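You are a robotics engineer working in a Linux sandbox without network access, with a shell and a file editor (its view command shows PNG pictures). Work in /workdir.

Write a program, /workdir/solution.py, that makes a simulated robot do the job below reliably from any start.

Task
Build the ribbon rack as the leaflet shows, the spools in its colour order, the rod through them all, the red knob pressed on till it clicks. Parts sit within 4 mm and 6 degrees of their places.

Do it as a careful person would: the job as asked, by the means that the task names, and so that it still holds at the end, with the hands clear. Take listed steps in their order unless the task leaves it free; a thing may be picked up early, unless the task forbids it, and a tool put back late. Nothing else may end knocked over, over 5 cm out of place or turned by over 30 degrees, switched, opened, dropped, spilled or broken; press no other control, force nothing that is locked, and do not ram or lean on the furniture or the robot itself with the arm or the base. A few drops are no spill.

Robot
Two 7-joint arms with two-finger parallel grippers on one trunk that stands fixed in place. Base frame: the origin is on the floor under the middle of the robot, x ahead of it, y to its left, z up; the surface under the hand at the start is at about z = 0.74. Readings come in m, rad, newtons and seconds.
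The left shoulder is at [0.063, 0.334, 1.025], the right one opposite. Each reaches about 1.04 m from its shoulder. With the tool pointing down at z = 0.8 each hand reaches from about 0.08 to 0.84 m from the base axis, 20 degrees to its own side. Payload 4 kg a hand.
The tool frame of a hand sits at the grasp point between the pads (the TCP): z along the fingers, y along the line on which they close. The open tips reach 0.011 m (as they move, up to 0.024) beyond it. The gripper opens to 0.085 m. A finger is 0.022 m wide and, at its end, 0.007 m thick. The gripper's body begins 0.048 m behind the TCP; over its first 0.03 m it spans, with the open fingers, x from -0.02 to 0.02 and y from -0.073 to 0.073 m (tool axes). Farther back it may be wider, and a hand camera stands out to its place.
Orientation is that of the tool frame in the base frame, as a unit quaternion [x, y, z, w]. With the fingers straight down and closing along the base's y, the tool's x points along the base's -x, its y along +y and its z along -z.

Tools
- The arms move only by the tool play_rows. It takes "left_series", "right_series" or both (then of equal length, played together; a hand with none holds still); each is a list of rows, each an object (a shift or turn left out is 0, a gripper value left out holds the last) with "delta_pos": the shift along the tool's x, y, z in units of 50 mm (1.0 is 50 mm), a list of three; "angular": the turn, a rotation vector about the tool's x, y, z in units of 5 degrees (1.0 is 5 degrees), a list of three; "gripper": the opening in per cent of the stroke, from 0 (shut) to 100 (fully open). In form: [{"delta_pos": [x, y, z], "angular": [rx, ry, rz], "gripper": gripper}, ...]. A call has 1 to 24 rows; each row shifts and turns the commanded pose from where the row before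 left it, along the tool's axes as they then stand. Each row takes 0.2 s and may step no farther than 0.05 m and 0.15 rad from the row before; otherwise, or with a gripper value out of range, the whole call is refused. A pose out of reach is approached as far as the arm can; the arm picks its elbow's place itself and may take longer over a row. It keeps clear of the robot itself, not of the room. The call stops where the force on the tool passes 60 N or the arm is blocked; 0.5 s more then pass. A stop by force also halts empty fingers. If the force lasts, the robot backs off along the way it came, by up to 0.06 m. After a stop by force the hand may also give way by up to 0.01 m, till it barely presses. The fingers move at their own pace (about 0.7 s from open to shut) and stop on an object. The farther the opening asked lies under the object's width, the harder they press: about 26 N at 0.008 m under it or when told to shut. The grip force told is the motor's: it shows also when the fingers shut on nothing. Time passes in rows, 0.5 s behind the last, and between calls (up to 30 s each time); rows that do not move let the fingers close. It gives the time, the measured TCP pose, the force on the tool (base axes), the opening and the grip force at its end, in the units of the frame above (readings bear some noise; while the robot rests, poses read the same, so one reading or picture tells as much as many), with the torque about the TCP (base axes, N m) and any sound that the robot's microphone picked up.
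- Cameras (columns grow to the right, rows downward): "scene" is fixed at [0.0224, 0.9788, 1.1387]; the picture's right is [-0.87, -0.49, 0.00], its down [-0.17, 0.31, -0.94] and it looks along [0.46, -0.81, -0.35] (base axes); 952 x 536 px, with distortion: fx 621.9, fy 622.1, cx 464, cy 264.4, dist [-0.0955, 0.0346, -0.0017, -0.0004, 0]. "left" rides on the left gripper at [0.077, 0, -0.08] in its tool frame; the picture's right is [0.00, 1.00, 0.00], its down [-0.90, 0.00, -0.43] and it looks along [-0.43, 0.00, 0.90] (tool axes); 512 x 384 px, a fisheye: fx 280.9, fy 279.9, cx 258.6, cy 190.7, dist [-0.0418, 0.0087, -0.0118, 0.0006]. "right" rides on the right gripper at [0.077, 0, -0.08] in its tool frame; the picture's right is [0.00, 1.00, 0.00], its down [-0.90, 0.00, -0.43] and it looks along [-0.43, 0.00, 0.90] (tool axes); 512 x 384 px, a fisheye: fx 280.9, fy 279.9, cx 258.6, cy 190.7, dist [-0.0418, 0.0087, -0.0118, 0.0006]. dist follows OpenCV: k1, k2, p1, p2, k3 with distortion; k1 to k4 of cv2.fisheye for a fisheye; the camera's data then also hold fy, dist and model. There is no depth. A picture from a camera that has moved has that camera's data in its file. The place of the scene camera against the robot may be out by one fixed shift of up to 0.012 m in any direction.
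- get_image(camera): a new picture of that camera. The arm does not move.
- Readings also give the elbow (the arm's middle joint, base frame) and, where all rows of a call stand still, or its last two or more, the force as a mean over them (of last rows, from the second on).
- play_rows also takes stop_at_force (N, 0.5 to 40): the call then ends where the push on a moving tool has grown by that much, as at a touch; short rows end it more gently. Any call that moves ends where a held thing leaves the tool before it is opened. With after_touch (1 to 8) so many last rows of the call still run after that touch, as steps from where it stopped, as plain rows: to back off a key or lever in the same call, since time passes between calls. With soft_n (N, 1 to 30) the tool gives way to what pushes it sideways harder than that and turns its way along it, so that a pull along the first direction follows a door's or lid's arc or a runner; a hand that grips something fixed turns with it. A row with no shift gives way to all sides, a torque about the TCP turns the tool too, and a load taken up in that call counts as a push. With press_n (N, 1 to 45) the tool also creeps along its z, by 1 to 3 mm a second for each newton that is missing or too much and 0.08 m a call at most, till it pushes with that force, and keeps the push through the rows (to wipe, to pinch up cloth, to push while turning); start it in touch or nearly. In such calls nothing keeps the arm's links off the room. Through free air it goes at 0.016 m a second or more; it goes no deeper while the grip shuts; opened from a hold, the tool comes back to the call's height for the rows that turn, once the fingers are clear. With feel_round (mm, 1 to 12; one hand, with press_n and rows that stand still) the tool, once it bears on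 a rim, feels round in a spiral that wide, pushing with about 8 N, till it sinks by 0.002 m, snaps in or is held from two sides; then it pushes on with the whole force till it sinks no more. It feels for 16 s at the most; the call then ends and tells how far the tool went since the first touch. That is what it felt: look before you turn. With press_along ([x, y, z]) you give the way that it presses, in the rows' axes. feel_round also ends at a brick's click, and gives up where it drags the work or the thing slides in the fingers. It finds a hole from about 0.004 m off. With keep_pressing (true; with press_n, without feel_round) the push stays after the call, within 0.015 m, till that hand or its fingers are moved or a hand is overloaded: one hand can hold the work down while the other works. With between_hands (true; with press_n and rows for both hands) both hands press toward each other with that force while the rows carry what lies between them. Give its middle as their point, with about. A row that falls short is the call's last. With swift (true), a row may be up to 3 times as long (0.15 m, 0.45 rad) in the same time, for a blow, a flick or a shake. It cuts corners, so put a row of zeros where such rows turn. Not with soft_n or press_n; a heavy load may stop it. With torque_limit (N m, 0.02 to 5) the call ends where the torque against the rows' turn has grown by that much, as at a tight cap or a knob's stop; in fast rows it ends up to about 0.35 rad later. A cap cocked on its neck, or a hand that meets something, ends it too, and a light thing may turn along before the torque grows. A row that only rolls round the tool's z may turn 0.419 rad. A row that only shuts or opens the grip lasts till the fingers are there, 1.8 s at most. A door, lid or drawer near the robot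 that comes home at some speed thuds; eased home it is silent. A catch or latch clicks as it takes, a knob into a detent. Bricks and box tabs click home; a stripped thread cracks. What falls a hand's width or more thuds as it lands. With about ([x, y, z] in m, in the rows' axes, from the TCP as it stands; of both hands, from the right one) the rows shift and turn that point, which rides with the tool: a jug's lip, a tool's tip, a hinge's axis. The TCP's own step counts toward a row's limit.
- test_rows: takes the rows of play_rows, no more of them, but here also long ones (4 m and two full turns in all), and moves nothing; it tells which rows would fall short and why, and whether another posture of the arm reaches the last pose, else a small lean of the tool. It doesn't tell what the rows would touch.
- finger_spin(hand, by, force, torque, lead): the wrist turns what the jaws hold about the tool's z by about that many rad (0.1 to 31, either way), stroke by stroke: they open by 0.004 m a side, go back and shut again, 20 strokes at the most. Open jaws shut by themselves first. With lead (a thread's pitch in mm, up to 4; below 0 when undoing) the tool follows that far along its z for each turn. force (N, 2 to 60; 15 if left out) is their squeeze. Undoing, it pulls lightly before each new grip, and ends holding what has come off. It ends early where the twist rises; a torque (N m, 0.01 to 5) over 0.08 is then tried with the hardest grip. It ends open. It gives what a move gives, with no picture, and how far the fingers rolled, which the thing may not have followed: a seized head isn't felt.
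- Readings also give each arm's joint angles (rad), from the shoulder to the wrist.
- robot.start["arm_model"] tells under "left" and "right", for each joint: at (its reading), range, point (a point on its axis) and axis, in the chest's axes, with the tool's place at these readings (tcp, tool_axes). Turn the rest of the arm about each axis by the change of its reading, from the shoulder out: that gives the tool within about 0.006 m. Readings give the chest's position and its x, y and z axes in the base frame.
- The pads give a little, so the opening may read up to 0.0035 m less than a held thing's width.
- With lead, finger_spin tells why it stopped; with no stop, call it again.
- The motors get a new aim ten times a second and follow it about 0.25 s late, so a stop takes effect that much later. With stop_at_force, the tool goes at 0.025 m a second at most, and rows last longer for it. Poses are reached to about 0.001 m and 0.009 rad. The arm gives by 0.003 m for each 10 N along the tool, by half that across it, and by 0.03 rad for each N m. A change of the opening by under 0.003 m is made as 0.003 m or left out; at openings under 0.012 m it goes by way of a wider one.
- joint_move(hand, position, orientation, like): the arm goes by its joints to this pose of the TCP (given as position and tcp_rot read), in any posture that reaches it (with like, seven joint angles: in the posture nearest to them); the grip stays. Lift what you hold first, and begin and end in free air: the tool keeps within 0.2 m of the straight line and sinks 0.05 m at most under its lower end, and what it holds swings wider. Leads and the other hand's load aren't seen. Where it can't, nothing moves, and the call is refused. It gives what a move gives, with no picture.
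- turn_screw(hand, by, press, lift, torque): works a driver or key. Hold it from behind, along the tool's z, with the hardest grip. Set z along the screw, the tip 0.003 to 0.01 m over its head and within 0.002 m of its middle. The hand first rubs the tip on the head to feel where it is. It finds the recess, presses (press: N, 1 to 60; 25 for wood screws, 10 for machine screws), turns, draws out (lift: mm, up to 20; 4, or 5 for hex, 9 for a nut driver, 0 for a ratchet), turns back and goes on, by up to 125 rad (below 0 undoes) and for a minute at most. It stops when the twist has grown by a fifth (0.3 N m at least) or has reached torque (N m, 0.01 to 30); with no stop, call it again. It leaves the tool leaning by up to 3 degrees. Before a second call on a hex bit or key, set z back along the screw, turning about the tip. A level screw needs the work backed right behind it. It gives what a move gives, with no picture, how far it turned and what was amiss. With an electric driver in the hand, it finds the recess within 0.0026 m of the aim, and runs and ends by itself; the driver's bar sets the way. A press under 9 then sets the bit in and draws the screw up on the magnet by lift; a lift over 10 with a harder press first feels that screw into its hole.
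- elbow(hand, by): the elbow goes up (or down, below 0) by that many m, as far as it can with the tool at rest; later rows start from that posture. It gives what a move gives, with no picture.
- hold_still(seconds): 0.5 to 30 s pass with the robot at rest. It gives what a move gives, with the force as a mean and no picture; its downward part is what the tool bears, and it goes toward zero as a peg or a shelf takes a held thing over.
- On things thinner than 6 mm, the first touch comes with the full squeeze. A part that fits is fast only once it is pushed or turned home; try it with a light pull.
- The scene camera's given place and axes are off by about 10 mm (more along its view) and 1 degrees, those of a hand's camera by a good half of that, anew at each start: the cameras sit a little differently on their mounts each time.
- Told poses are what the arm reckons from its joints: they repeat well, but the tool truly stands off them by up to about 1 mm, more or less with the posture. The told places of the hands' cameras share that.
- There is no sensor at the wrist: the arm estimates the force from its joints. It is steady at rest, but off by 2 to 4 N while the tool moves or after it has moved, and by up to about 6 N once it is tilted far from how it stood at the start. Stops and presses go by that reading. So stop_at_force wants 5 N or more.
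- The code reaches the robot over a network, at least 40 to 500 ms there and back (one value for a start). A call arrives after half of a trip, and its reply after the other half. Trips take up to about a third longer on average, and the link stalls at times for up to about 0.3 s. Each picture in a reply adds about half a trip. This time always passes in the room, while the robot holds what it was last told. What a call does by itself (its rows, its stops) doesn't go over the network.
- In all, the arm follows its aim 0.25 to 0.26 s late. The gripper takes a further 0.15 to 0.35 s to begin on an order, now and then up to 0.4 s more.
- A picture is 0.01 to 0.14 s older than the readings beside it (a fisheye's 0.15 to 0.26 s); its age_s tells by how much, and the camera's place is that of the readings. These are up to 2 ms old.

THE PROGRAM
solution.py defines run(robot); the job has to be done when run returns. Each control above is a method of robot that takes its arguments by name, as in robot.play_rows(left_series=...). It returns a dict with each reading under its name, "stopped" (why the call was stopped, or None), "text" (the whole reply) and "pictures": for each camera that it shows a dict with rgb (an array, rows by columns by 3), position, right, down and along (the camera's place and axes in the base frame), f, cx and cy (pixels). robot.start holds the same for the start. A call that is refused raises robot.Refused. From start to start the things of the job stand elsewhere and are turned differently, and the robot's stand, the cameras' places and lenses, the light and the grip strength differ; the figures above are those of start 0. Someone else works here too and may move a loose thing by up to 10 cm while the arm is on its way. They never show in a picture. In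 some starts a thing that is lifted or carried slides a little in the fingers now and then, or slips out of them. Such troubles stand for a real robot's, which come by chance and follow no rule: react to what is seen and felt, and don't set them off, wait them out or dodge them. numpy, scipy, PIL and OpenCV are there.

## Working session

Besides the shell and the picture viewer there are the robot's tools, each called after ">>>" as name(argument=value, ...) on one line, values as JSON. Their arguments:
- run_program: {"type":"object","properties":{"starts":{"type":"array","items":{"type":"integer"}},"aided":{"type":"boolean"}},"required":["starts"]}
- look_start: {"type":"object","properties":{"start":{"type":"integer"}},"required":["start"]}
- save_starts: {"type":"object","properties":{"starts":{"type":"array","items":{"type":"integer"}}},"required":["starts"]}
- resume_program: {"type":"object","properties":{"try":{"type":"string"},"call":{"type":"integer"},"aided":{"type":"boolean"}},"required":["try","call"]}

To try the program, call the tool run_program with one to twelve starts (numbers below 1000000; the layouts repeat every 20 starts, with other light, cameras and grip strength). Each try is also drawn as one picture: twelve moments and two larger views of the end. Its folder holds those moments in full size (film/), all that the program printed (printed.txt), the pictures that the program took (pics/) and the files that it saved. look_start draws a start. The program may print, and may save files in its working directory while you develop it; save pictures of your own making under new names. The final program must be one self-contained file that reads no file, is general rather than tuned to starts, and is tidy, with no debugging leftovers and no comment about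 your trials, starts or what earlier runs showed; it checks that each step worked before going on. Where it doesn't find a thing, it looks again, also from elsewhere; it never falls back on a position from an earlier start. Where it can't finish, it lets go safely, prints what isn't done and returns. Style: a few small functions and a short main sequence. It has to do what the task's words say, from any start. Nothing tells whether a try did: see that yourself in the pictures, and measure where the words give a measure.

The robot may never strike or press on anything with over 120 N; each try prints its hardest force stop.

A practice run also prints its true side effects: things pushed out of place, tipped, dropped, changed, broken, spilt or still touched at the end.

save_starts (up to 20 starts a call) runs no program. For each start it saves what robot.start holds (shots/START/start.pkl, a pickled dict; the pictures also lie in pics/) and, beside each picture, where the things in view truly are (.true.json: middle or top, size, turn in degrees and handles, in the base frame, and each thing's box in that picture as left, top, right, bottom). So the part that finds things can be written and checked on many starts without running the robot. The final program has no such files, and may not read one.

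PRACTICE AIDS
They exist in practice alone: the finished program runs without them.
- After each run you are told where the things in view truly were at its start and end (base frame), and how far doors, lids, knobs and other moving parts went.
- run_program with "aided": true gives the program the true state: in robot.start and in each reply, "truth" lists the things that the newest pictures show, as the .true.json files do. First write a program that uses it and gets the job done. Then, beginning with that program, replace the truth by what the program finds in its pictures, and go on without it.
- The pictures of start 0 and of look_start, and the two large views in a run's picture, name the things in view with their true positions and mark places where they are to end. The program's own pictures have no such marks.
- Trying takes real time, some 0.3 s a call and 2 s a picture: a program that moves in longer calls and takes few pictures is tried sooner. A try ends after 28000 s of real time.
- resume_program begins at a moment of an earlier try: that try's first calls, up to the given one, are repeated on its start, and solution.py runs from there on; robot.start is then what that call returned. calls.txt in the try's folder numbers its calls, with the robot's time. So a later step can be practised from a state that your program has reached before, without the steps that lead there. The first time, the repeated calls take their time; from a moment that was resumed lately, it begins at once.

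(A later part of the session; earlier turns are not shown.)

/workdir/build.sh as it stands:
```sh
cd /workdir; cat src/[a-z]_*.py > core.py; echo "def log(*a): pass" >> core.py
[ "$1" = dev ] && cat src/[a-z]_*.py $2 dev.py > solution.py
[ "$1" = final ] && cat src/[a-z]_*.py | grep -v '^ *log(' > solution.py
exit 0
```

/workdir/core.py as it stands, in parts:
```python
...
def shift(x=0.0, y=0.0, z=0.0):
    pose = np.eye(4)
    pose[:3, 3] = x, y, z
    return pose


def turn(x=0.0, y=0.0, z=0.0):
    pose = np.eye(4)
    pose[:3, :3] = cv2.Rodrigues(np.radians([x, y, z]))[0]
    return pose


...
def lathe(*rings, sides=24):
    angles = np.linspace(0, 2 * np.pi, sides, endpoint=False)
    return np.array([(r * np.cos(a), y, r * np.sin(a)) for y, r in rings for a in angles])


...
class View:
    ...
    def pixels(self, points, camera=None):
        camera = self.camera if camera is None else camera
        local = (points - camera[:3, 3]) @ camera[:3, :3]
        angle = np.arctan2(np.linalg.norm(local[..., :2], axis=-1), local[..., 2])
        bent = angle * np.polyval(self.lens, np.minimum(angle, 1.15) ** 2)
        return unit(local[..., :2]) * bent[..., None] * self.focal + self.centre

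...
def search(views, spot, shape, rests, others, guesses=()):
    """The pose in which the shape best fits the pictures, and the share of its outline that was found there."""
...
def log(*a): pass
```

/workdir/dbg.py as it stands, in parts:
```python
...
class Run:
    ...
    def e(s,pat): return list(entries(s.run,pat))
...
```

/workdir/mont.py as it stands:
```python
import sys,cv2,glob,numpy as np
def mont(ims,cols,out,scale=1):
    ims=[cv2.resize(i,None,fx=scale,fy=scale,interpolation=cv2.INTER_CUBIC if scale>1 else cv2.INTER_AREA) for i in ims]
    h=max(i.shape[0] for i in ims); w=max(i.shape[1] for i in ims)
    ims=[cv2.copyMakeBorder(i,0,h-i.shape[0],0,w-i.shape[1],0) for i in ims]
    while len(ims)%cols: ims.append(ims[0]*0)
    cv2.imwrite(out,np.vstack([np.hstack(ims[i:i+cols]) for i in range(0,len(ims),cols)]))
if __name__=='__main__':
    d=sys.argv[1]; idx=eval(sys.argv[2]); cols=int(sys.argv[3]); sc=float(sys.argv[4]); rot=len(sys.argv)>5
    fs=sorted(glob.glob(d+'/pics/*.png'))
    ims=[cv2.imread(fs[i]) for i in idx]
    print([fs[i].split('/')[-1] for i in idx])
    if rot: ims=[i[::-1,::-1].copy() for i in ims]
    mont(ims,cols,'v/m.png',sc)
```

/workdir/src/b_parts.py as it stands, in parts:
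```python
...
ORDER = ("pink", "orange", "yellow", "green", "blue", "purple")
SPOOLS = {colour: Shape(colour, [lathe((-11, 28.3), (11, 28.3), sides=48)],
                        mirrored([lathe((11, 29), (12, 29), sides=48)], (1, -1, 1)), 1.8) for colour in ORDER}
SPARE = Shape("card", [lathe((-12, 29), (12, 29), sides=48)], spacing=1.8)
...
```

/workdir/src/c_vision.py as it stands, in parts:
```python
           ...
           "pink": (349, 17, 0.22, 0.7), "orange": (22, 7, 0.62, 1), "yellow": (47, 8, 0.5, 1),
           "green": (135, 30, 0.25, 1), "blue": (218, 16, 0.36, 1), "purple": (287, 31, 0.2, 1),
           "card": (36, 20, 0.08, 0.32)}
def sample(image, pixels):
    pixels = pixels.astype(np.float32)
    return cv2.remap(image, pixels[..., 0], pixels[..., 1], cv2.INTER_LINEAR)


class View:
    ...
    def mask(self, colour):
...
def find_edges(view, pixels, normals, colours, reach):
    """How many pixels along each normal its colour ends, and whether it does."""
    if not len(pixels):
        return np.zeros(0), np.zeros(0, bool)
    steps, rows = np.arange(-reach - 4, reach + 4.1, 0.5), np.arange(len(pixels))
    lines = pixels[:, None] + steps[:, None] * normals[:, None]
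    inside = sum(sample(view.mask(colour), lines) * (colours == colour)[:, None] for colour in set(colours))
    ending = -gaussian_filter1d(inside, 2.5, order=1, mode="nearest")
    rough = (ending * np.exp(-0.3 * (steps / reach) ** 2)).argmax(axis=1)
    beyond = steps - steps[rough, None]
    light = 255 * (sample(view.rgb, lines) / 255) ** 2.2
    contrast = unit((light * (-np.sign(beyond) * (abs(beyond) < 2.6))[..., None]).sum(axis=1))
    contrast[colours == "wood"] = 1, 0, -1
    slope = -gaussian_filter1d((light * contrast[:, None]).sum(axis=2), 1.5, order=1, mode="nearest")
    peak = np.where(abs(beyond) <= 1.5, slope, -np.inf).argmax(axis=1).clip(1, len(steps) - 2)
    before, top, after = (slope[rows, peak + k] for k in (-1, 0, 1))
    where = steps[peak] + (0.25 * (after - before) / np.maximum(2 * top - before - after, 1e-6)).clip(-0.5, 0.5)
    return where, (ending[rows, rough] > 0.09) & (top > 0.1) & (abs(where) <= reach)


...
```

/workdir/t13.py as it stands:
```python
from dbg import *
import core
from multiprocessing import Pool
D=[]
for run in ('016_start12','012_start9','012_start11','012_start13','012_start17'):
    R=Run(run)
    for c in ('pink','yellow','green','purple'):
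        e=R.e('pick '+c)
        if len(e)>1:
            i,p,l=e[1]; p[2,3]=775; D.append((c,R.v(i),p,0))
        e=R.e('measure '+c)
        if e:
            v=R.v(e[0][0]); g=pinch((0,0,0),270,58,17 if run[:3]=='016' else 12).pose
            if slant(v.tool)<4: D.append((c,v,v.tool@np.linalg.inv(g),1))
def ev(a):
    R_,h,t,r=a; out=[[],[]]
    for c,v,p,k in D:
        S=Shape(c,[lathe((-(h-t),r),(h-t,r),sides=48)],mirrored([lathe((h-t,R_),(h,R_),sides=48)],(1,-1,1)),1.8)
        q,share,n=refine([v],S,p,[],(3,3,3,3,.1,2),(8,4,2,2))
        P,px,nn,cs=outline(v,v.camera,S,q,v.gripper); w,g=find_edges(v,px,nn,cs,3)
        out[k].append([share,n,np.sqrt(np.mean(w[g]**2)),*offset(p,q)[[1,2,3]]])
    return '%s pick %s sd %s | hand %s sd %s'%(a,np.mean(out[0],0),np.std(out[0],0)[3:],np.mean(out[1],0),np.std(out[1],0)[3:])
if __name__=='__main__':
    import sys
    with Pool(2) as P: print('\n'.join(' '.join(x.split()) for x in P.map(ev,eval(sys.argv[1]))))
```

View /workdir/v/m.png

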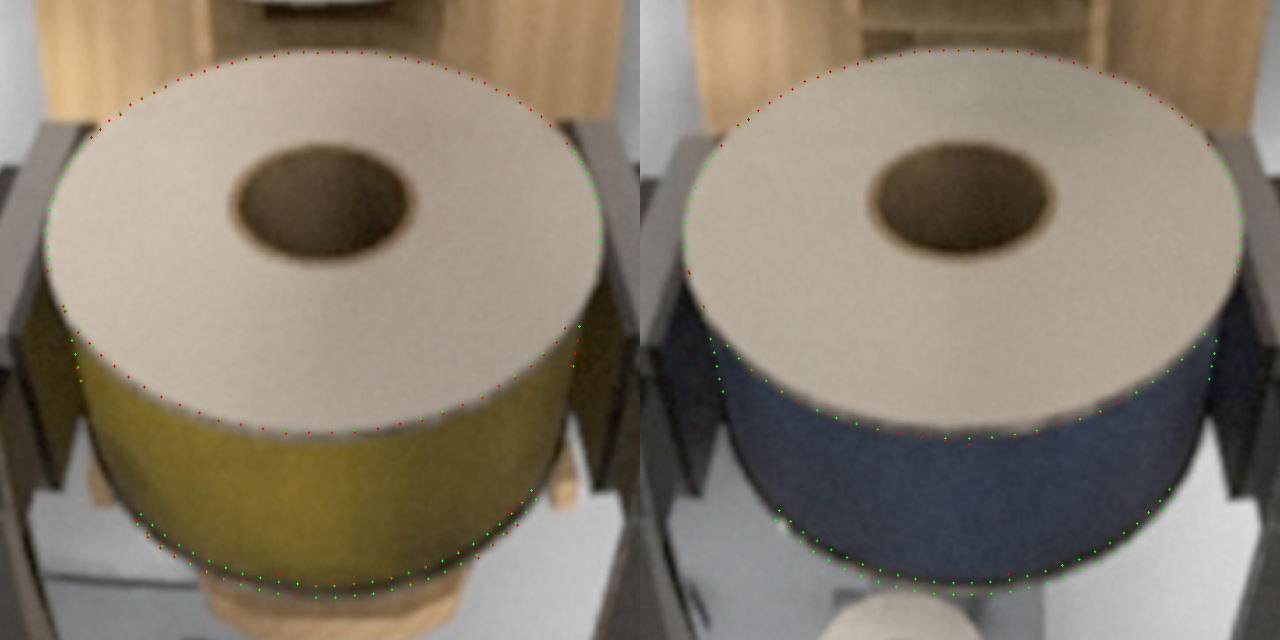

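```bash
cd /workdir && python - <<'E'
s=open('src/c_vision.py').read()
s=s.replace('''    ending = -gaussian_filter1d(inside, 2.5''','''    light = 255 * (sample(view.rgb, lines) / 255) ** 2.2
    mirrored_in_pad = (colours == "card")[:, None] & (light[..., 1] < 0.5 * (light[..., 1] * inside).max(axis=1, keepdims=True))
    inside[mirrored_in_pad] = 0
    ending = -gaussian_filter1d(inside, 2.5''')
s=s.replace('''    light = 255 * (sample(view.rgb, lines) / 255) ** 2.2
    contrast''','''    contrast''')
s=s.replace('"blue": (218, 16, 0.36, 1)','"blue": (220, 18, 0.27, 1)')
open('src/c_vision.py','w').write(s)
E
sh build.sh; export OMP_NUM_THREADS=1 OPENBLAS_NUM_THREADS=1; python t13.py "[(29,12,1,28.3),(29.2,12,1,28.5),(29.2,12,0.6,28.7),(29.2,12,1,28.9)]"
cat > t11.py <<'E'
from dbg import *
import glob
for d in sorted(glob.glob('runs/012*')+glob.glob('runs/015*')):
    R=Run(d[5:]); n=[]
    for i in (13,14,15,16):
        if R.S[i][0]=='left':
            v=R.v(i); m=cv2.morphologyEx(np.uint8(v.mask('blue')),cv2.MORPH_OPEN,np.ones((3,3))); n.append(int(m[:260,:400].sum()))
    print(d[9:],n,end='; ')
E
python t11.py
```

```text
(29, 12, 1, 28.3) pick [ 0.95 124.9 0.39 0.2 0.69 0.27] sd [0.29 0.27 0.19] | hand [ 0.71 146. 0.68 0.11 0.07 0.01] sd [0.99 0.89 0.42]
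(29.2, 12, 1, 28.5) pick [ 0.95 123.45 0.4 -0.17 -0.05 0.23] sd [0.29 0.35 0.18] | hand [ 0.71 145.35 0.64 -0.29 -0.46 -0.02] sd [0.99 0.88 0.44]
(29.2, 12, 0.6, 28.7) pick [ 0.9 108.55 0.52 -0.24 0.05 0.63] sd [0.31 0.25 0.18] | hand [ 0.89 97.35 0.42 -0.16 -0.06 0.16] sd [0.86 0.85 0.43]
(29.2, 12, 1, 28.9) pick [ 0.84 109.85 0.64 -0.17 -0.07 0.23] sd [0.31 0.26 0.17] | hand [ 0.87 98.2 0.45 -0.14 -0.19 -0.13] sd [0.88 0.87 0.41]
start11 [0, 0, 0, 0]; start12 [0, 0, 0, 0]; start13 [0, 0, 0, 0]; start14 [0, 0, 0, 0]; start15 [6, 0, 0, 0]; start16 [0, 0, 0, 0]; start17 [0, 0, 0, 0]; start18 [0, 0, 0, 0]; start19 [0, 0, 0, 0]; start8 [0, 0, 0, 0]; start9 [0, 0, 0, 0]; start10 [0, 0]; start14 [0, 0]; start2 [0, 0]; start4 [0, 0]; start9 [0, 0]; 
```

```bash
cd /workdir && export OMP_NUM_THREADS=1 OPENBLAS_NUM_THREADS=1; python t13.py "[(29.2,12,0.8,28.6),(29.2,12,0.9,28.65),(29.15,12,0.7,28.5),(29.1,12,0.8,28.55)]"; grep -a -e '   check' runs/016_start12/log.txt | awk '{ if ($(NF-7)<0.6 && $(NF-6)>=20) print }' | cut -c1-110 | tail -22; grep -a -e 'identify near' -e 'identify far' -A1 runs/016_start12/log.txt | cut -c1-130
```

```text
(29.2, 12, 0.8, 28.6) pick [ 0.93 107.15 0.44 -0.25 -0.11 0.46] sd [0.32 0.26 0.18] | hand [ 0.83 108.75 0.53 -0.17 -0.18 0.03] sd [0.87 0.87 0.42]
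(29.2, 12, 0.9, 28.65) pick [ 0.92 108.1 0.48 -0.24 -0.17 0.37] sd [0.31 0.25 0.18] | hand [ 0.8 112.7 0.59 -0.17 -0.23 -0.07] sd [0.87 0.88 0.41]
(29.15, 12, 0.7, 28.5) pick [ 0.95 107.2 0.42 -0.16 0.14 0.56] sd [0.31 0.24 0.18] | hand [ 0.84 106.7 0.5 -0.07 0.02 0.11] sd [0.87 0.86 0.43]
(29.1, 12, 0.8, 28.55) pick [ 0.92 107.85 0.47 -0.05 0.3 0.47] sd [0.31 0.23 0.18] | hand [ 0.86 102.45 0.46 0.05 0.14 0.03] sd [0.87 0.85 0.43]
#376 p93    check left end 1 0.42 38 [-0.73 -0.22 0 0.2 0.02 -1.04]
#376 p93    check pink spool 1 0.49 103 [-0.53 -0.22 -0 0.02 -0.01 -0.34]
#377 p94    check left end 1 0.45 38 [-0.81 0.2 0 0.32 0.01 -0.87]
#377 p94    check pink spool 1 0.57 102 [0.61 0.89 -0 -0.3 -0.01 3.34]
#383 p97    check yellow spool 3 0.54 82 [0.73 1.27 -0.01 -0.33 0 -0.03]
#413 p103    check pink spool 1 0.51 99 [-0.31 1.77 -0 -0.18 -0 0.25]
#413 p103    check near bar 1 0.49 258 [-0.8 -0.62 0.01 -0.28 -0.02 0.2]
#415 p104    check pink spool 1 0.52 98 [-0.55 1.53 -0 -0.17 -0 0.19]
#415 p104    check near bar 1 0.51 258 [-0.87 -0.79 0.01 -0.35 0.06 0.28]
#462 p121    check pink spool 1 0.52 97 [-0.12 1.51 0 -0.51 0.01 -1.32]
#462 p121    check near bar 1 0.52 263 [-0.73 0.19 0 0.11 -0.17 0.04]
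#465 p122    check right end 1 0.47 47 [-0.76 2.56 0.02 -0.53 0.13 0.86]
#465 p122    check yellow spool 1 0.56 84 [1.13 0.31 -0 -0.21 0.01 -0.46]
#465 p122    check near bar 1 0.54 258 [-0.99 0.86 0.01 0.41 -0.04 -0.14]
#532 p128    check right end 1 0.42 48 [-0.71 1.59 0.01 -0.5 0.03 3.05]
#532 p128    check pink spool 1 0.15 39 [0.19 -1.07 -0.01 0.16 -0 0.43]
#539 p131    check left end 3 0.52 142 [-0.76 -0.99 0.02 -0.07 -0.14 0.96]
#539 p131    check pink spool 3 0.55 206 [-1.05 -1.16 0.02 -0.07 -0 -3.74]
#539 p131    check yellow spool 3 0.52 258 [0.67 -2.03 0.03 0.22 0.01 -1.42]
#539 p131    check green spool 3 0.57 305 [1.16 -1.41 0.06 0.51 -0.02 -0.65]
#539 p131    check blue spool 3 0.59 186 [-1.74 -2.21 -0 -0.09 -0 -2.41]
#539 p131    check near bar 3 0.44 530 [-0.73 -2.03 0.08 0.52 0.48 -1.17]
#37 p15 identify far bar 0.90 <430.5 432.4 757.0 h-0.76>{guide bar [432, 431, 757] y-91.0 t0} [0.01 1 0]
#37 p15    stored? 0.96 <432.1 432.4 757.0 h-0.70>{guide bar [432, 431, 757] y-91.0 t0}
--
#37 p15 identify near bar 0.90 <385.8 433.2 757.5 h179.13>{guide bar [388, 432, 757] y-91.0 t0} [-0.02 -1 -0]
#37 p15    stored? 0.98 <388.0 433.2 757.0 h179.22>{guide bar [388, 432, 757] y-91.0 t0}
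--
#383 p97 identify near bar 0.62 <390.3 429.7 766.4 h-0.74>{guide bar [388, 432, 757] y-91.0 t0} [0.01 1 0]
#383 p97 grasp near bar 4.24 left True 16 [0.33 10.19 -0] -90.73 [0 16 20.99]
```

```bash
cd /workdir && python - <<'E'
s=open('src/b_parts.py').read()
s=s.replace("lathe((-11, 28.3), (11, 28.3), sides=48)","lathe((-11.25, 28.55), (11.25, 28.55), sides=48)").replace("lathe((11, 29), (12, 29), sides=48)","lathe((11.25, 29.15), (12, 29.15), sides=48)")
open('src/b_parts.py','w').write(s)
E
sh build.sh; grep -a -e '^#347' -e '^#340' -e '^#383 p97  *cand' runs/016_start12/log.txt | cut -c1-120 | head -24; cat > t11.py <<'E'
from dbg import *
R=Run('016_start12'); ims=[]
p=shift(388,433.2,757)@turn(z=-.8)
B=R.e('#465 p122 base')[0][1]
for i,p in ((85,p),(86,p),(87,p),(95,p),(96,p),(97,p),(122,B@shift(-49,0,19)),(104,B@shift(-49,0,19))):
    v=R.v(i); im=np.clip(v.rgb[...,::-1],0,255).astype(np.uint8); im2=im.copy(); im2[v.mask('walnut')>0]=(255,0,255)
    u=v.pixels(p[:3,3]); c=tuple(np.clip(u,(160,45),[351,338]).astype(float))
    ims.append(cv2.resize(np.vstack([cv2.getRectSubPix(a,(320,70),c) for a in (im,im2)]),None,fx=2,fy=2))
mont(ims,2,'v/m.png',1)
E
python t11.py
```

```text
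#340 p84 base 1.00 131 [0.94 -2.81 0.21] <469.8 134.0 754.0 h11.73>{ribbon ra [469, 136, 754] y-78.0 t0}
#340 p84    check right end 1 0.80 108 [-0.32 0.77 0.01 -0.07 0.43 -1.12]
#340 p84    check left end 1 0.32 34 [-0.73 0.96 0 -0 0.05 -1.16]
#340 p84 TROUBLE? doubt
#347 p87    check right end 3 0.76 212 [-0.15 2.52 0.01 0.46 0.17 -0.6]
#347 p87    check left end 3 0.75 268 [0.46 3.59 0.09 0.18 0.18 -0.28]
#347 p87    check pink spool 3 0.87 174 [0.44 1.67 0.1 -0.5 -0 -0.47]
#347 p87    check orange spool 3 0.77 308 [-0.24 1.77 0.11 -0.78 0.01 -0.95]
#347 p87    check yellow spool 3 0.70 268 [0.77 1.86 -0.07 -0.78 -0 1.23]
#347 p87    check green spool 3 0.77 177 [0.75 3.23 -0.05 -0.72 0.01 0.15]
#347 p87    check blue spool 3 0.60 275 [-0.8 2.1 -0.09 -0.41 0.01 -0.06]
#347 p87    check purple spool 3 0.69 210 [0.97 2.21 0.02 -0.59 0.01 -1.52]
#347 p87    check far bar 3 0.71 717 [-1.05 -0.61 0.05 -0.34 4.16 0.07]
#347 p87    check near bar 3 0.55 759 [1.89 0.73 -0 -0.97 -6.45 -0.36]
#347 p87 TROUBLE? moved near bar |
#347 p87    check rod 3 0.80 481 [-1.11 0.95 0.02 0.77 0.04 -0.3]
#347 p87    check knob 3 0.77 200 [1.28 -1.87 0.02 0.02 -0 -0.74]
#347 p87    check spare spool 3 0.92 255 [0.91 -1.4 0.01 0.14 -0.01 -0.39]
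#347 p87 grasp far bar -6.25 left True 16 [-0 0 0] -90.70 [0 16 20.99]
#383 p97    cand walnut 0.62 [1848 4636 0 0] <390.2 429.7 766.1 h179.07>{guide bar [388, 432, 757] y-91.0 t0}
#383 p97    cand walnut 0.62 [1918 4582 0 0] <390.3 429.7 766.4 h-0.74>{guide bar [388, 432, 757] y-91.0 t0}
#383 p97    cand walnut 0.10 [0 887 0 5603] <472.2 158.0 810.5 h172.68>{yellow ri [467, 150, 783] y-169.0 t90}
#383 p97    cand walnut 0.16 [0 902 0 6058] <469.4 189.7 822.2 h166.10>{orange ri [461, 178, 783] y12.0 t90}
#383 p97    cand walnut 0.16 [53 1058 0 16326] <474.0 254.8 867.4 h151.40>{rack end [450, 231, 780] y-78.0 t0}
```

View /workdir/v/m.png

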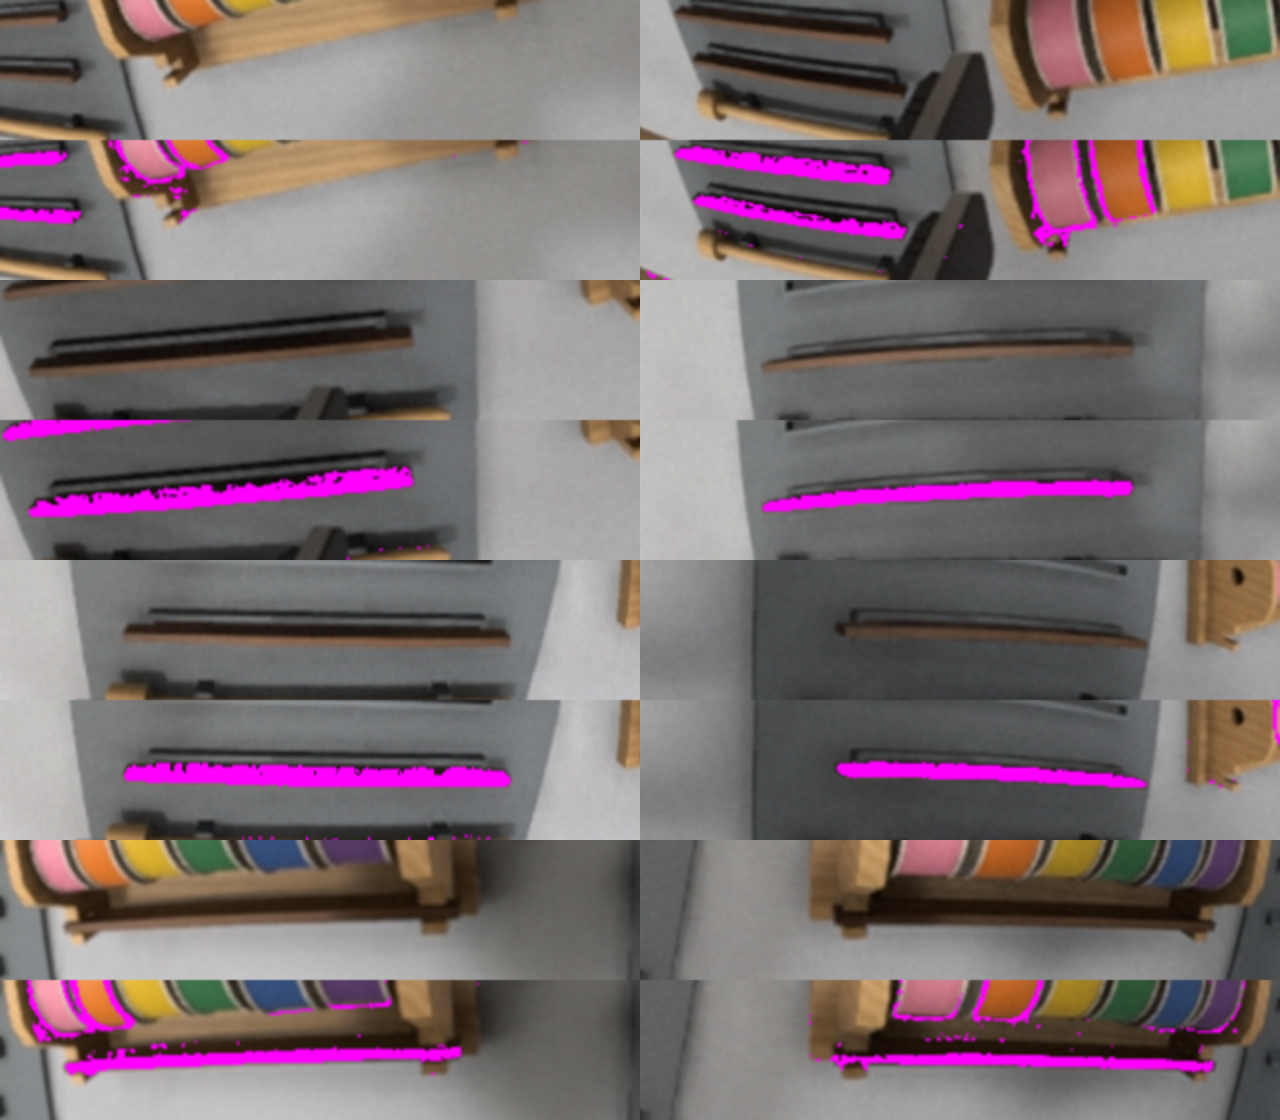

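```bash
cd /workdir && cat > stats.py <<'E'
import re,sys,glob,numpy as np,collections
np.set_printoptions(precision=1,suppress=True,linewidth=170)
D=collections.defaultdict(list)
for pre in sys.argv[1].split(','):
  for d in sorted(glob.glob('runs/%s*'%pre)):
    k=None
    for l in open(d+'/log.txt',errors='ignore'):
        a=[np.array(x.split(),float) for x in re.findall(r'\[([-\d.e ]+)\]',l)]
        m=re.search(r' measure (?:\w+ )?(\w+) \[',l)
        if m: k=m.group(1); g=a[4] if len(a)>4 else a[0]; b=a[1]; D[k,'grip'].append(g); D[k,'base'].append(b); D[k,'share'].append([10*a[2][0]/max(a[3][0],1)])
        if ' down ' in l: D[k,'blocked' if a[0][2]>7 else 'down'].append(np.r_[a[0][:3],g[[0,1,2,4]],b[:2]])
        if 'felt round' in l: D[k,'felt'].append(a[0][:3])
for key in sorted(D):
    v=np.array(D[key]); print(key,len(v),np.median(v,0),'sd',1.48*np.median(abs(v-np.median(v,0)),0),'min %.1f'%v.min() if key[1]=='share' else '')
    if len(sys.argv)>2 and ' '.join(key)==sys.argv[2]: print(v)
E
python stats.py 012 "end blocked"
```

```text
('bar', 'base') 20 [ 0.1 -0.1  0.1] sd [0.7 0.6 0.2] 
('bar', 'blocked') 1 [ 0.1 -0.1 10.6 -0.1  1.3  0.3  0.3  1.2  0.4] sd [0. 0. 0. 0. 0. 0. 0. 0. 0.] 
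('bar', 'down') 19 [ 0.3 -0.1  1.2 -0.5  0.3 -0.3  0.4  0.1 -0.2] sd [0.2 0.5 0.7 0.7 0.8 0.7 0.5 0.7 0.6] 
('bar', 'grip') 20 [-0.5  0.4 -0.3  0.   0.4  0.1] sd [0.6 0.9 0.8 0.1 0.4 0.1] 
('bar', 'share') 20 [9.1] sd [0.5] min 6.2
('end', 'base') 22 [-0.   0.4  0. ] sd [0.2 1.  0.3] 
('end', 'blocked') 3 [-0.5  0.6 13.2  0.3  0.4 -0.9  0.5 -0.1  0.7] sd [0.5 0.2 0.3 0.6 0.5 0.5 0.2 0.3 0.8] 
[[-0.9  0.8 13.2  0.7  0.  -0.9  0.6  0.1  1.3]
 [-0.5  0.6 12.6 -0.8  0.8 -0.5  0.5 -0.5 -0.7]
 [-0.   0.5 13.4  0.3  0.4 -1.8  0.1 -0.1  0.7]]
('end', 'down') 19 [ 0.3 -0.1  0.8  1.5  0.6 -0.8  0.1  0.   0.3] sd [0.4 0.4 0.7 0.9 0.8 0.9 0.4 0.2 0.9] 
('end', 'felt') 3 [-0.9  0.7  1.4] sd [0.2 0.5 0.1] 
('end', 'grip') 22 [ 1.1  0.6 -0.8 -0.   0.1  0.2] sd [1.3 0.8 0.8 0.2 0.4 0.4] 
('end', 'share') 22 [9.2] sd [0.8] min 8.0
('knob', 'base') 7 [0.2 0.1 0. ] sd [0.5 0.5 0.1] 
('knob', 'grip') 7 [-0.8  0.1 -0.7 -0.   2.4 -0.2] sd [0.8 0.7 0.9 0.1 0.4 0.3] 
('knob', 'share') 7 [9.2] sd [0.9] min 7.3
('rod', 'base') 12 [0.1 0.3 0.1] sd [0.6 1.1 0.2] 
('rod', 'grip') 12 [ 0.4  0.1 -1.  -0.  -0.4 -0.1] sd [0.5 0.7 0.9 0.  0.3 0.5] 
('rod', 'share') 12 [8.3] sd [1.7] min 4.7
('spool', 'base') 64 [-0.  0. -0.] sd [0.6 0.8 0.1] 
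('spool', 'blocked') 2 [-0.2  0.  14.4 -0.6 -0.4  0.9  0.7 -0.4  2.6] sd [0.3 0.  0.7 0.8 0.1 1.8 0.  0.7 0.5] 
('spool', 'down') 62 [ 0.  -0.  -0.2  0.1 -0.2 -0.   0.4 -0.   0. ] sd [0.5 0.3 0.6 0.7 0.5 0.8 0.6 0.6 0.7] 
('spool', 'grip') 64 [ 0.1 -0.3 -0.   0.   0.4  0. ] sd [0.8 0.5 0.8 0.  0.6 0.2] 
('spool', 'share') 64 [6.5] sd [0.5] min 5.3
```

```bash
cd /workdir && wc -l src/* && cat build.sh && cat src/a_geometry.py src/b_parts.py
```

```text
  153 src/a_geometry.py
   75 src/b_parts.py
  227 src/c_vision.py
  181 src/d_hand.py
  203 src/e_task.py
  123 src/f_fetch.py
  218 src/g_steps.py
 1180 total
cd /workdir; cat src/[a-z]_*.py > core.py; echo "def log(*a): pass" >> core.py
[ "$1" = dev ] && cat src/[a-z]_*.py $2 dev.py > solution.py
[ "$1" = final ] && cat src/[a-z]_*.py | grep -v '^ *log(' > solution.py
exit 0
"""Builds the ribbon rack: ends, spools, guide bars, rod and knob, in the leaflet's order.

Lengths are in mm, angles in degrees, poses are 4x4 matrices in the robot's base frame.
In every part's own frame y runs along the rod (positive to the left) and z is up.
"""
import collections
import contextlib
import functools
import itertools
import re

import cv2
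import numpy as np
from scipy.ndimage import gaussian_filter1d
from scipy.optimize import minimize
from scipy.spatial import ConvexHull
from scipy.spatial.transform import Rotation

TABLE = 740.0
BOARD, DECK, CLEAR = TABLE + 4.5, TABLE + 14, TABLE + 100
UP = np.array([0.0, 0.0, 1.0])


# ---------------------------------------------------------------- poses

def shift(x=0.0, y=0.0, z=0.0):
    pose = np.eye(4)
    pose[:3, 3] = x, y, z
    return pose


def turn(x=0.0, y=0.0, z=0.0):
    pose = np.eye(4)
    pose[:3, :3] = cv2.Rodrigues(np.radians([x, y, z]))[0]
    return pose


def nudge(six):
    return shift(*six[:3]) @ turn(*six[3:6])


def nudged(pose, six):
    """The pose shifted along the base's axes and turned about them, round its own origin."""
    return shift(*(pose[:3, 3] + six[:3])) @ turn(*six[3:6]) @ shift(*-pose[:3, 3]) @ pose


def between(a, b):
    return np.linalg.solve(a, b)


def offset(a, b):
    """Shift and rotation vector of pose b in the axes of pose a."""
    pose = between(a, b)
    return np.r_[pose[:3, 3], Rotation.from_matrix(pose[:3, :3]).as_rotvec(degrees=True)]


def carry(pose, points):
    return np.asarray(points, float) @ pose[:3, :3].T + pose[:3, 3]


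def unit(vectors):
    return vectors / (np.linalg.norm(vectors, axis=-1, keepdims=True) + 1e-12)


def wrap(angle, period=360.0):
    return (angle + period / 2) % period - period / 2


def heading(pose):
    """How far the pose's y axis is turned from the base's, seen from above."""
    return np.degrees(np.arctan2(-pose[0, 1], pose[1, 1]))


def level(pose, period=360.0):
    return shift(*pose[:3, 3]) @ turn(z=wrap(heading(pose), period))


def pointing_down(position, yaw, lean=0.0):
    """Tool pose with its camera on the right (yaw 90), far (180) or left (270) side."""
    return shift(*position) @ turn(z=yaw) @ turn(y=180 - lean)


def stance(tool):
    """A tool pose's tilt from straight down, as a rotation vector, and its yaw."""
    tilt = unit(np.cross(-UP, tool[:3, 2])) * np.degrees(np.arccos(np.clip(-tool[2, 2], -1, 1)))
    return tilt, heading(turn(*-tilt) @ tool)


def slant(tool):
    return np.linalg.norm(stance(tool)[0])


# ---------------------------------------------------------------- shapes

def box(xs, ys, zs):
    return np.array(list(itertools.product(xs, ys, zs)), float)


def plate(outline, half):
    return np.array([(x, y, z) for x, z in outline for y in (-half, half)], float)


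def lathe(*rings, sides=24):
    angles = np.linspace(0, 2 * np.pi, sides, endpoint=False)
    return np.array([(r * np.cos(a), y, r * np.sin(a)) for y, r in rings for a in angles])


class Shape:
    """Convex solids in one colour, and maybe some of card, with points strung along their edges."""

    def __init__(self, colour, solids, card=(), spacing=2.0, floor=-np.inf):
        self.colour, self.solids = colour, [*solids, *card]
        self.colours = [colour] * len(solids) + ["card"] * len(card)
        self.corners, self.middles = np.vstack(self.solids), np.array([s.mean(axis=0) for s in self.solids])
        self.radius = np.linalg.norm(self.corners, axis=1).max()
        self.planes, edges = [], []
        for solid in self.solids:
            hull = ConvexHull(solid)
            self.planes.append(np.unique(hull.equations.round(6), axis=0))
            for face, k in itertools.product(range(len(hull.simplices)), range(3)):
                other = hull.neighbors[face, k]
                one, two = hull.equations[[face, other], :3]
                if other > face and one @ two < 0.9999:
                    a, b = solid[np.delete(hull.simplices[face], k)]
                    count = max(1, int(np.linalg.norm(b - a) / spacing))
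                    edges += [(a + (b - a) * (i + 0.5) / count, unit(b - a), one, two) for i in range(count)]
        self.points, self.tangents, *self.sides = np.array([e for e in edges if e[0][2] > floor]).transpose(1, 0, 2)

    def depths(self, pose, eye, rays):
        """How far each ray runs before it meets each of the solids."""
        eye, rays = (eye - pose[:3, 3]) @ pose[:3, :3], rays @ pose[:3, :3]
        depths = np.full((len(self.solids), len(rays)), np.inf)
        near = np.flatnonzero(eye @ eye - (rays @ eye) ** 2 < self.radius ** 2)
        for depth, planes in zip(depths, self.planes) if len(near) else ():
            slope = rays[near] @ planes[:, :3].T + 1e-12
            reach = -(planes[:, :3] @ eye + planes[:, 3]) / slope
            enter = np.where(slope < 0, reach, 0).max(axis=1)
            depth[near] = np.where(enter < np.where(slope > 0, reach, np.inf).min(axis=1), enter, np.inf)
        return depths

    def gap(self, pose, points):
        """About how far each point lies outside the shape."""
        points = (points - pose[:3, 3]) @ pose[:3, :3]
        return np.min([(points @ p[:, :3].T + p[:, 3]).max(axis=1) for p in self.planes], axis=0)


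def clearance(shape, pose, other, other_pose):
    """About how near two shapes come to each other."""
    near = shape.gap(pose, other_pose[None, :3, 3])[0] - other.radius
    if near > 5:
        return near
    return min(shape.gap(pose, carry(other_pose, other.points[::3])).min(),
               other.gap(other_pose, carry(pose, shape.points)).min())


# ---------------------------------------------------------------- the kit and the gripper

def mirrored(solids, axes):
    return solids + [solid * axes for solid in solids]


BASE = Shape("wood", [box((-62, 62), (-112, 112), (-14, 0)), box((-25, 25), (-88, 88), (0, 15))], spacing=3, floor=-1)
END = Shape("wood", [plate([(-37, -26), (37, -26), (37, 4), (26, 30), (13, 38), (-13, 38), (-26, 30), (-37, 4)], 5),
                     box((-20, 20), (-5, 5), (-38, -20)), box((-58, 58), (-5, 5), (-26, -8))]
            + mirrored([box((30, 46), (-5, 5), (-20, 4)), box((52, 58), (-5, 5), (-20, 4))], (-1, 1, 1)))
BAR = Shape("walnut", [box((-2.5, 2.5), (-106, 106), (-1, 11)), box((-2.5, 2.5), (-90, 90), (-11, -1))], spacing=1.5)
ROD = Shape("wood", [lathe((-121, 2.7), (-116.5, 5.5), (100, 5.5)), lathe((97, 13), (119, 13), (121, 11))])
KNOB = Shape("red", [lathe((-12, 9.5), (-8.5, 13), (12, 13))], spacing=1.5)
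ORDER = ("pink", "orange", "yellow", "green", "blue", "purple")
SPOOLS = {colour: Shape(colour, [lathe((-11.25, 28.55), (11.25, 28.55), sides=48)],
                        mirrored([lathe((11.25, 29.15), (12, 29.15), sides=48)], (1, -1, 1)), 1.8) for colour in ORDER}
SPARE = Shape("card", [lathe((-12, 29), (12, 29), sides=48)], spacing=1.8)


def fingertip(width):
    """How far the fingertips reach beyond the TCP at this opening."""
    return np.sqrt(57.15 ** 2 - (width / 2 - 5.2) ** 2) - 33.1


@functools.lru_cache(maxsize=None)
def gripper(width):
    tip, y = fingertip(width), width / 2
    pad = box((-10.6, 10.6), (y, y + 7), (tip - 37, tip))
    back = np.vstack([box((-7, 11.5), (y + 2, y + 8), (tip - 37, tip - 1)), box((7,), (y + 12,), (tip - 2,)),
                      box((-8, 9), (y + 17,), (tip - 38,))])
    link = np.vstack([box((-20.5, 20.5), (y + 1, y + 14), (tip - 38,)), box((-14, 14), (y + 32,), (tip - 45,)),
                      box((-21, 21), (6, 70), (-80,))])
    return Shape("black", mirrored([pad, back, link], (1, -1, 1)), spacing=6)


@functools.lru_cache(maxsize=None)
def whole_hand(width):
    wrist = carry(turn(x=90), lathe((-200, 42), (-78, 42), sides=12))
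    palm, camera = box((-20, 20), (-38, 38), (-80, -48)), box((30, 98), (-22, 22), (-115, -70))
    return Shape("black", gripper(width).solids + [wrist, palm, camera], spacing=6)


Grasp = collections.namedtuple("Grasp", "pose width")


def pinch(point, yaw, width, depth, lean=0.0):
    """A grasp from above whose fingertips reach this far past the point."""
    return Grasp(pointing_down(point, yaw, lean) @ shift(z=depth - fingertip(width)), width)


def across(points, width, depth, facing=0, rolls=(0,)):
    """Grasps from either face, with one finger on the top edge and one on the bottom edge."""
    return [Grasp(shift(*point) @ turn(z=facing) @ turn(x=side + roll) @ pinch((0, 0, 0), yaw, width, depth, lean).pose, width)
            for point, side, roll, yaw, lean in itertools.product(points, (90, -90), rolls, (0, 180), (0, -20, 20))]


# twins: turns that leave a part as it is; rests: how it can lie; holder: what it is stored in;
# holds: grasps in which it can be fitted; lifts: grasps for when it has fallen over.
Kind = collections.namedtuple("Kind", "round twins rests holder holds lifts")
UPRIGHT, ABOUT_FACE = np.eye(4), turn(z=180)
ROLLS = [turn(y=angle) for angle in range(0, 360, 15)]
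KINDS = {
    "end": Kind(False, [UPRIGHT, ABOUT_FACE], [UPRIGHT, turn(x=-90)], box((-26, 26), (-11, 11), (-39.5, -26)),
                [pinch((0, 0, 38), 180, 10, 33)], across([(49, 0, -11)], 30, 8, 0, (0, -15, 15))),
    "spool": Kind(True, ROLLS + [ABOUT_FACE], [UPRIGHT, turn(x=90)], box((-24, 24), (-13, 13), (-30.5, -22)),
                  [pinch((0, 0, 0), 270, 58, 17, lean) for lean in (0, -10, -20, -30)], across([(0, 0, 0)], 58, 7)),
    "bar": Kind(False, [UPRIGHT, ABOUT_FACE], [UPRIGHT, turn(y=-90)], box((-7, 7), (-95, 95), (-12.5, -3)),
                [pinch((0, 16, 11), 270, 5, 14)], across([(0, y, 0) for y in (-70, -45, 72)], 22, 6, 90, (0, -15, 15))),
    "rod": Kind(True, [UPRIGHT], [UPRIGHT], box((-8, 8), (-80, 80), (-19.5, -15)),
                [pinch((0, 113, 0), 270, 26, 10, 20)], [pinch((0, 25, 0), yaw, 11, 7) for yaw in (90, 270)]),
    "knob": Kind(True, ROLLS, [UPRIGHT, turn(x=90), turn(x=-90)], box((-14, 14), (-8, 8), (-20.5, -10)),
                 [pinch((0, -3, 0), 270, 26, 4.5, lean) for lean in (-5, -20)], across([(0, 0, 0)], 26, 3)),
}
```

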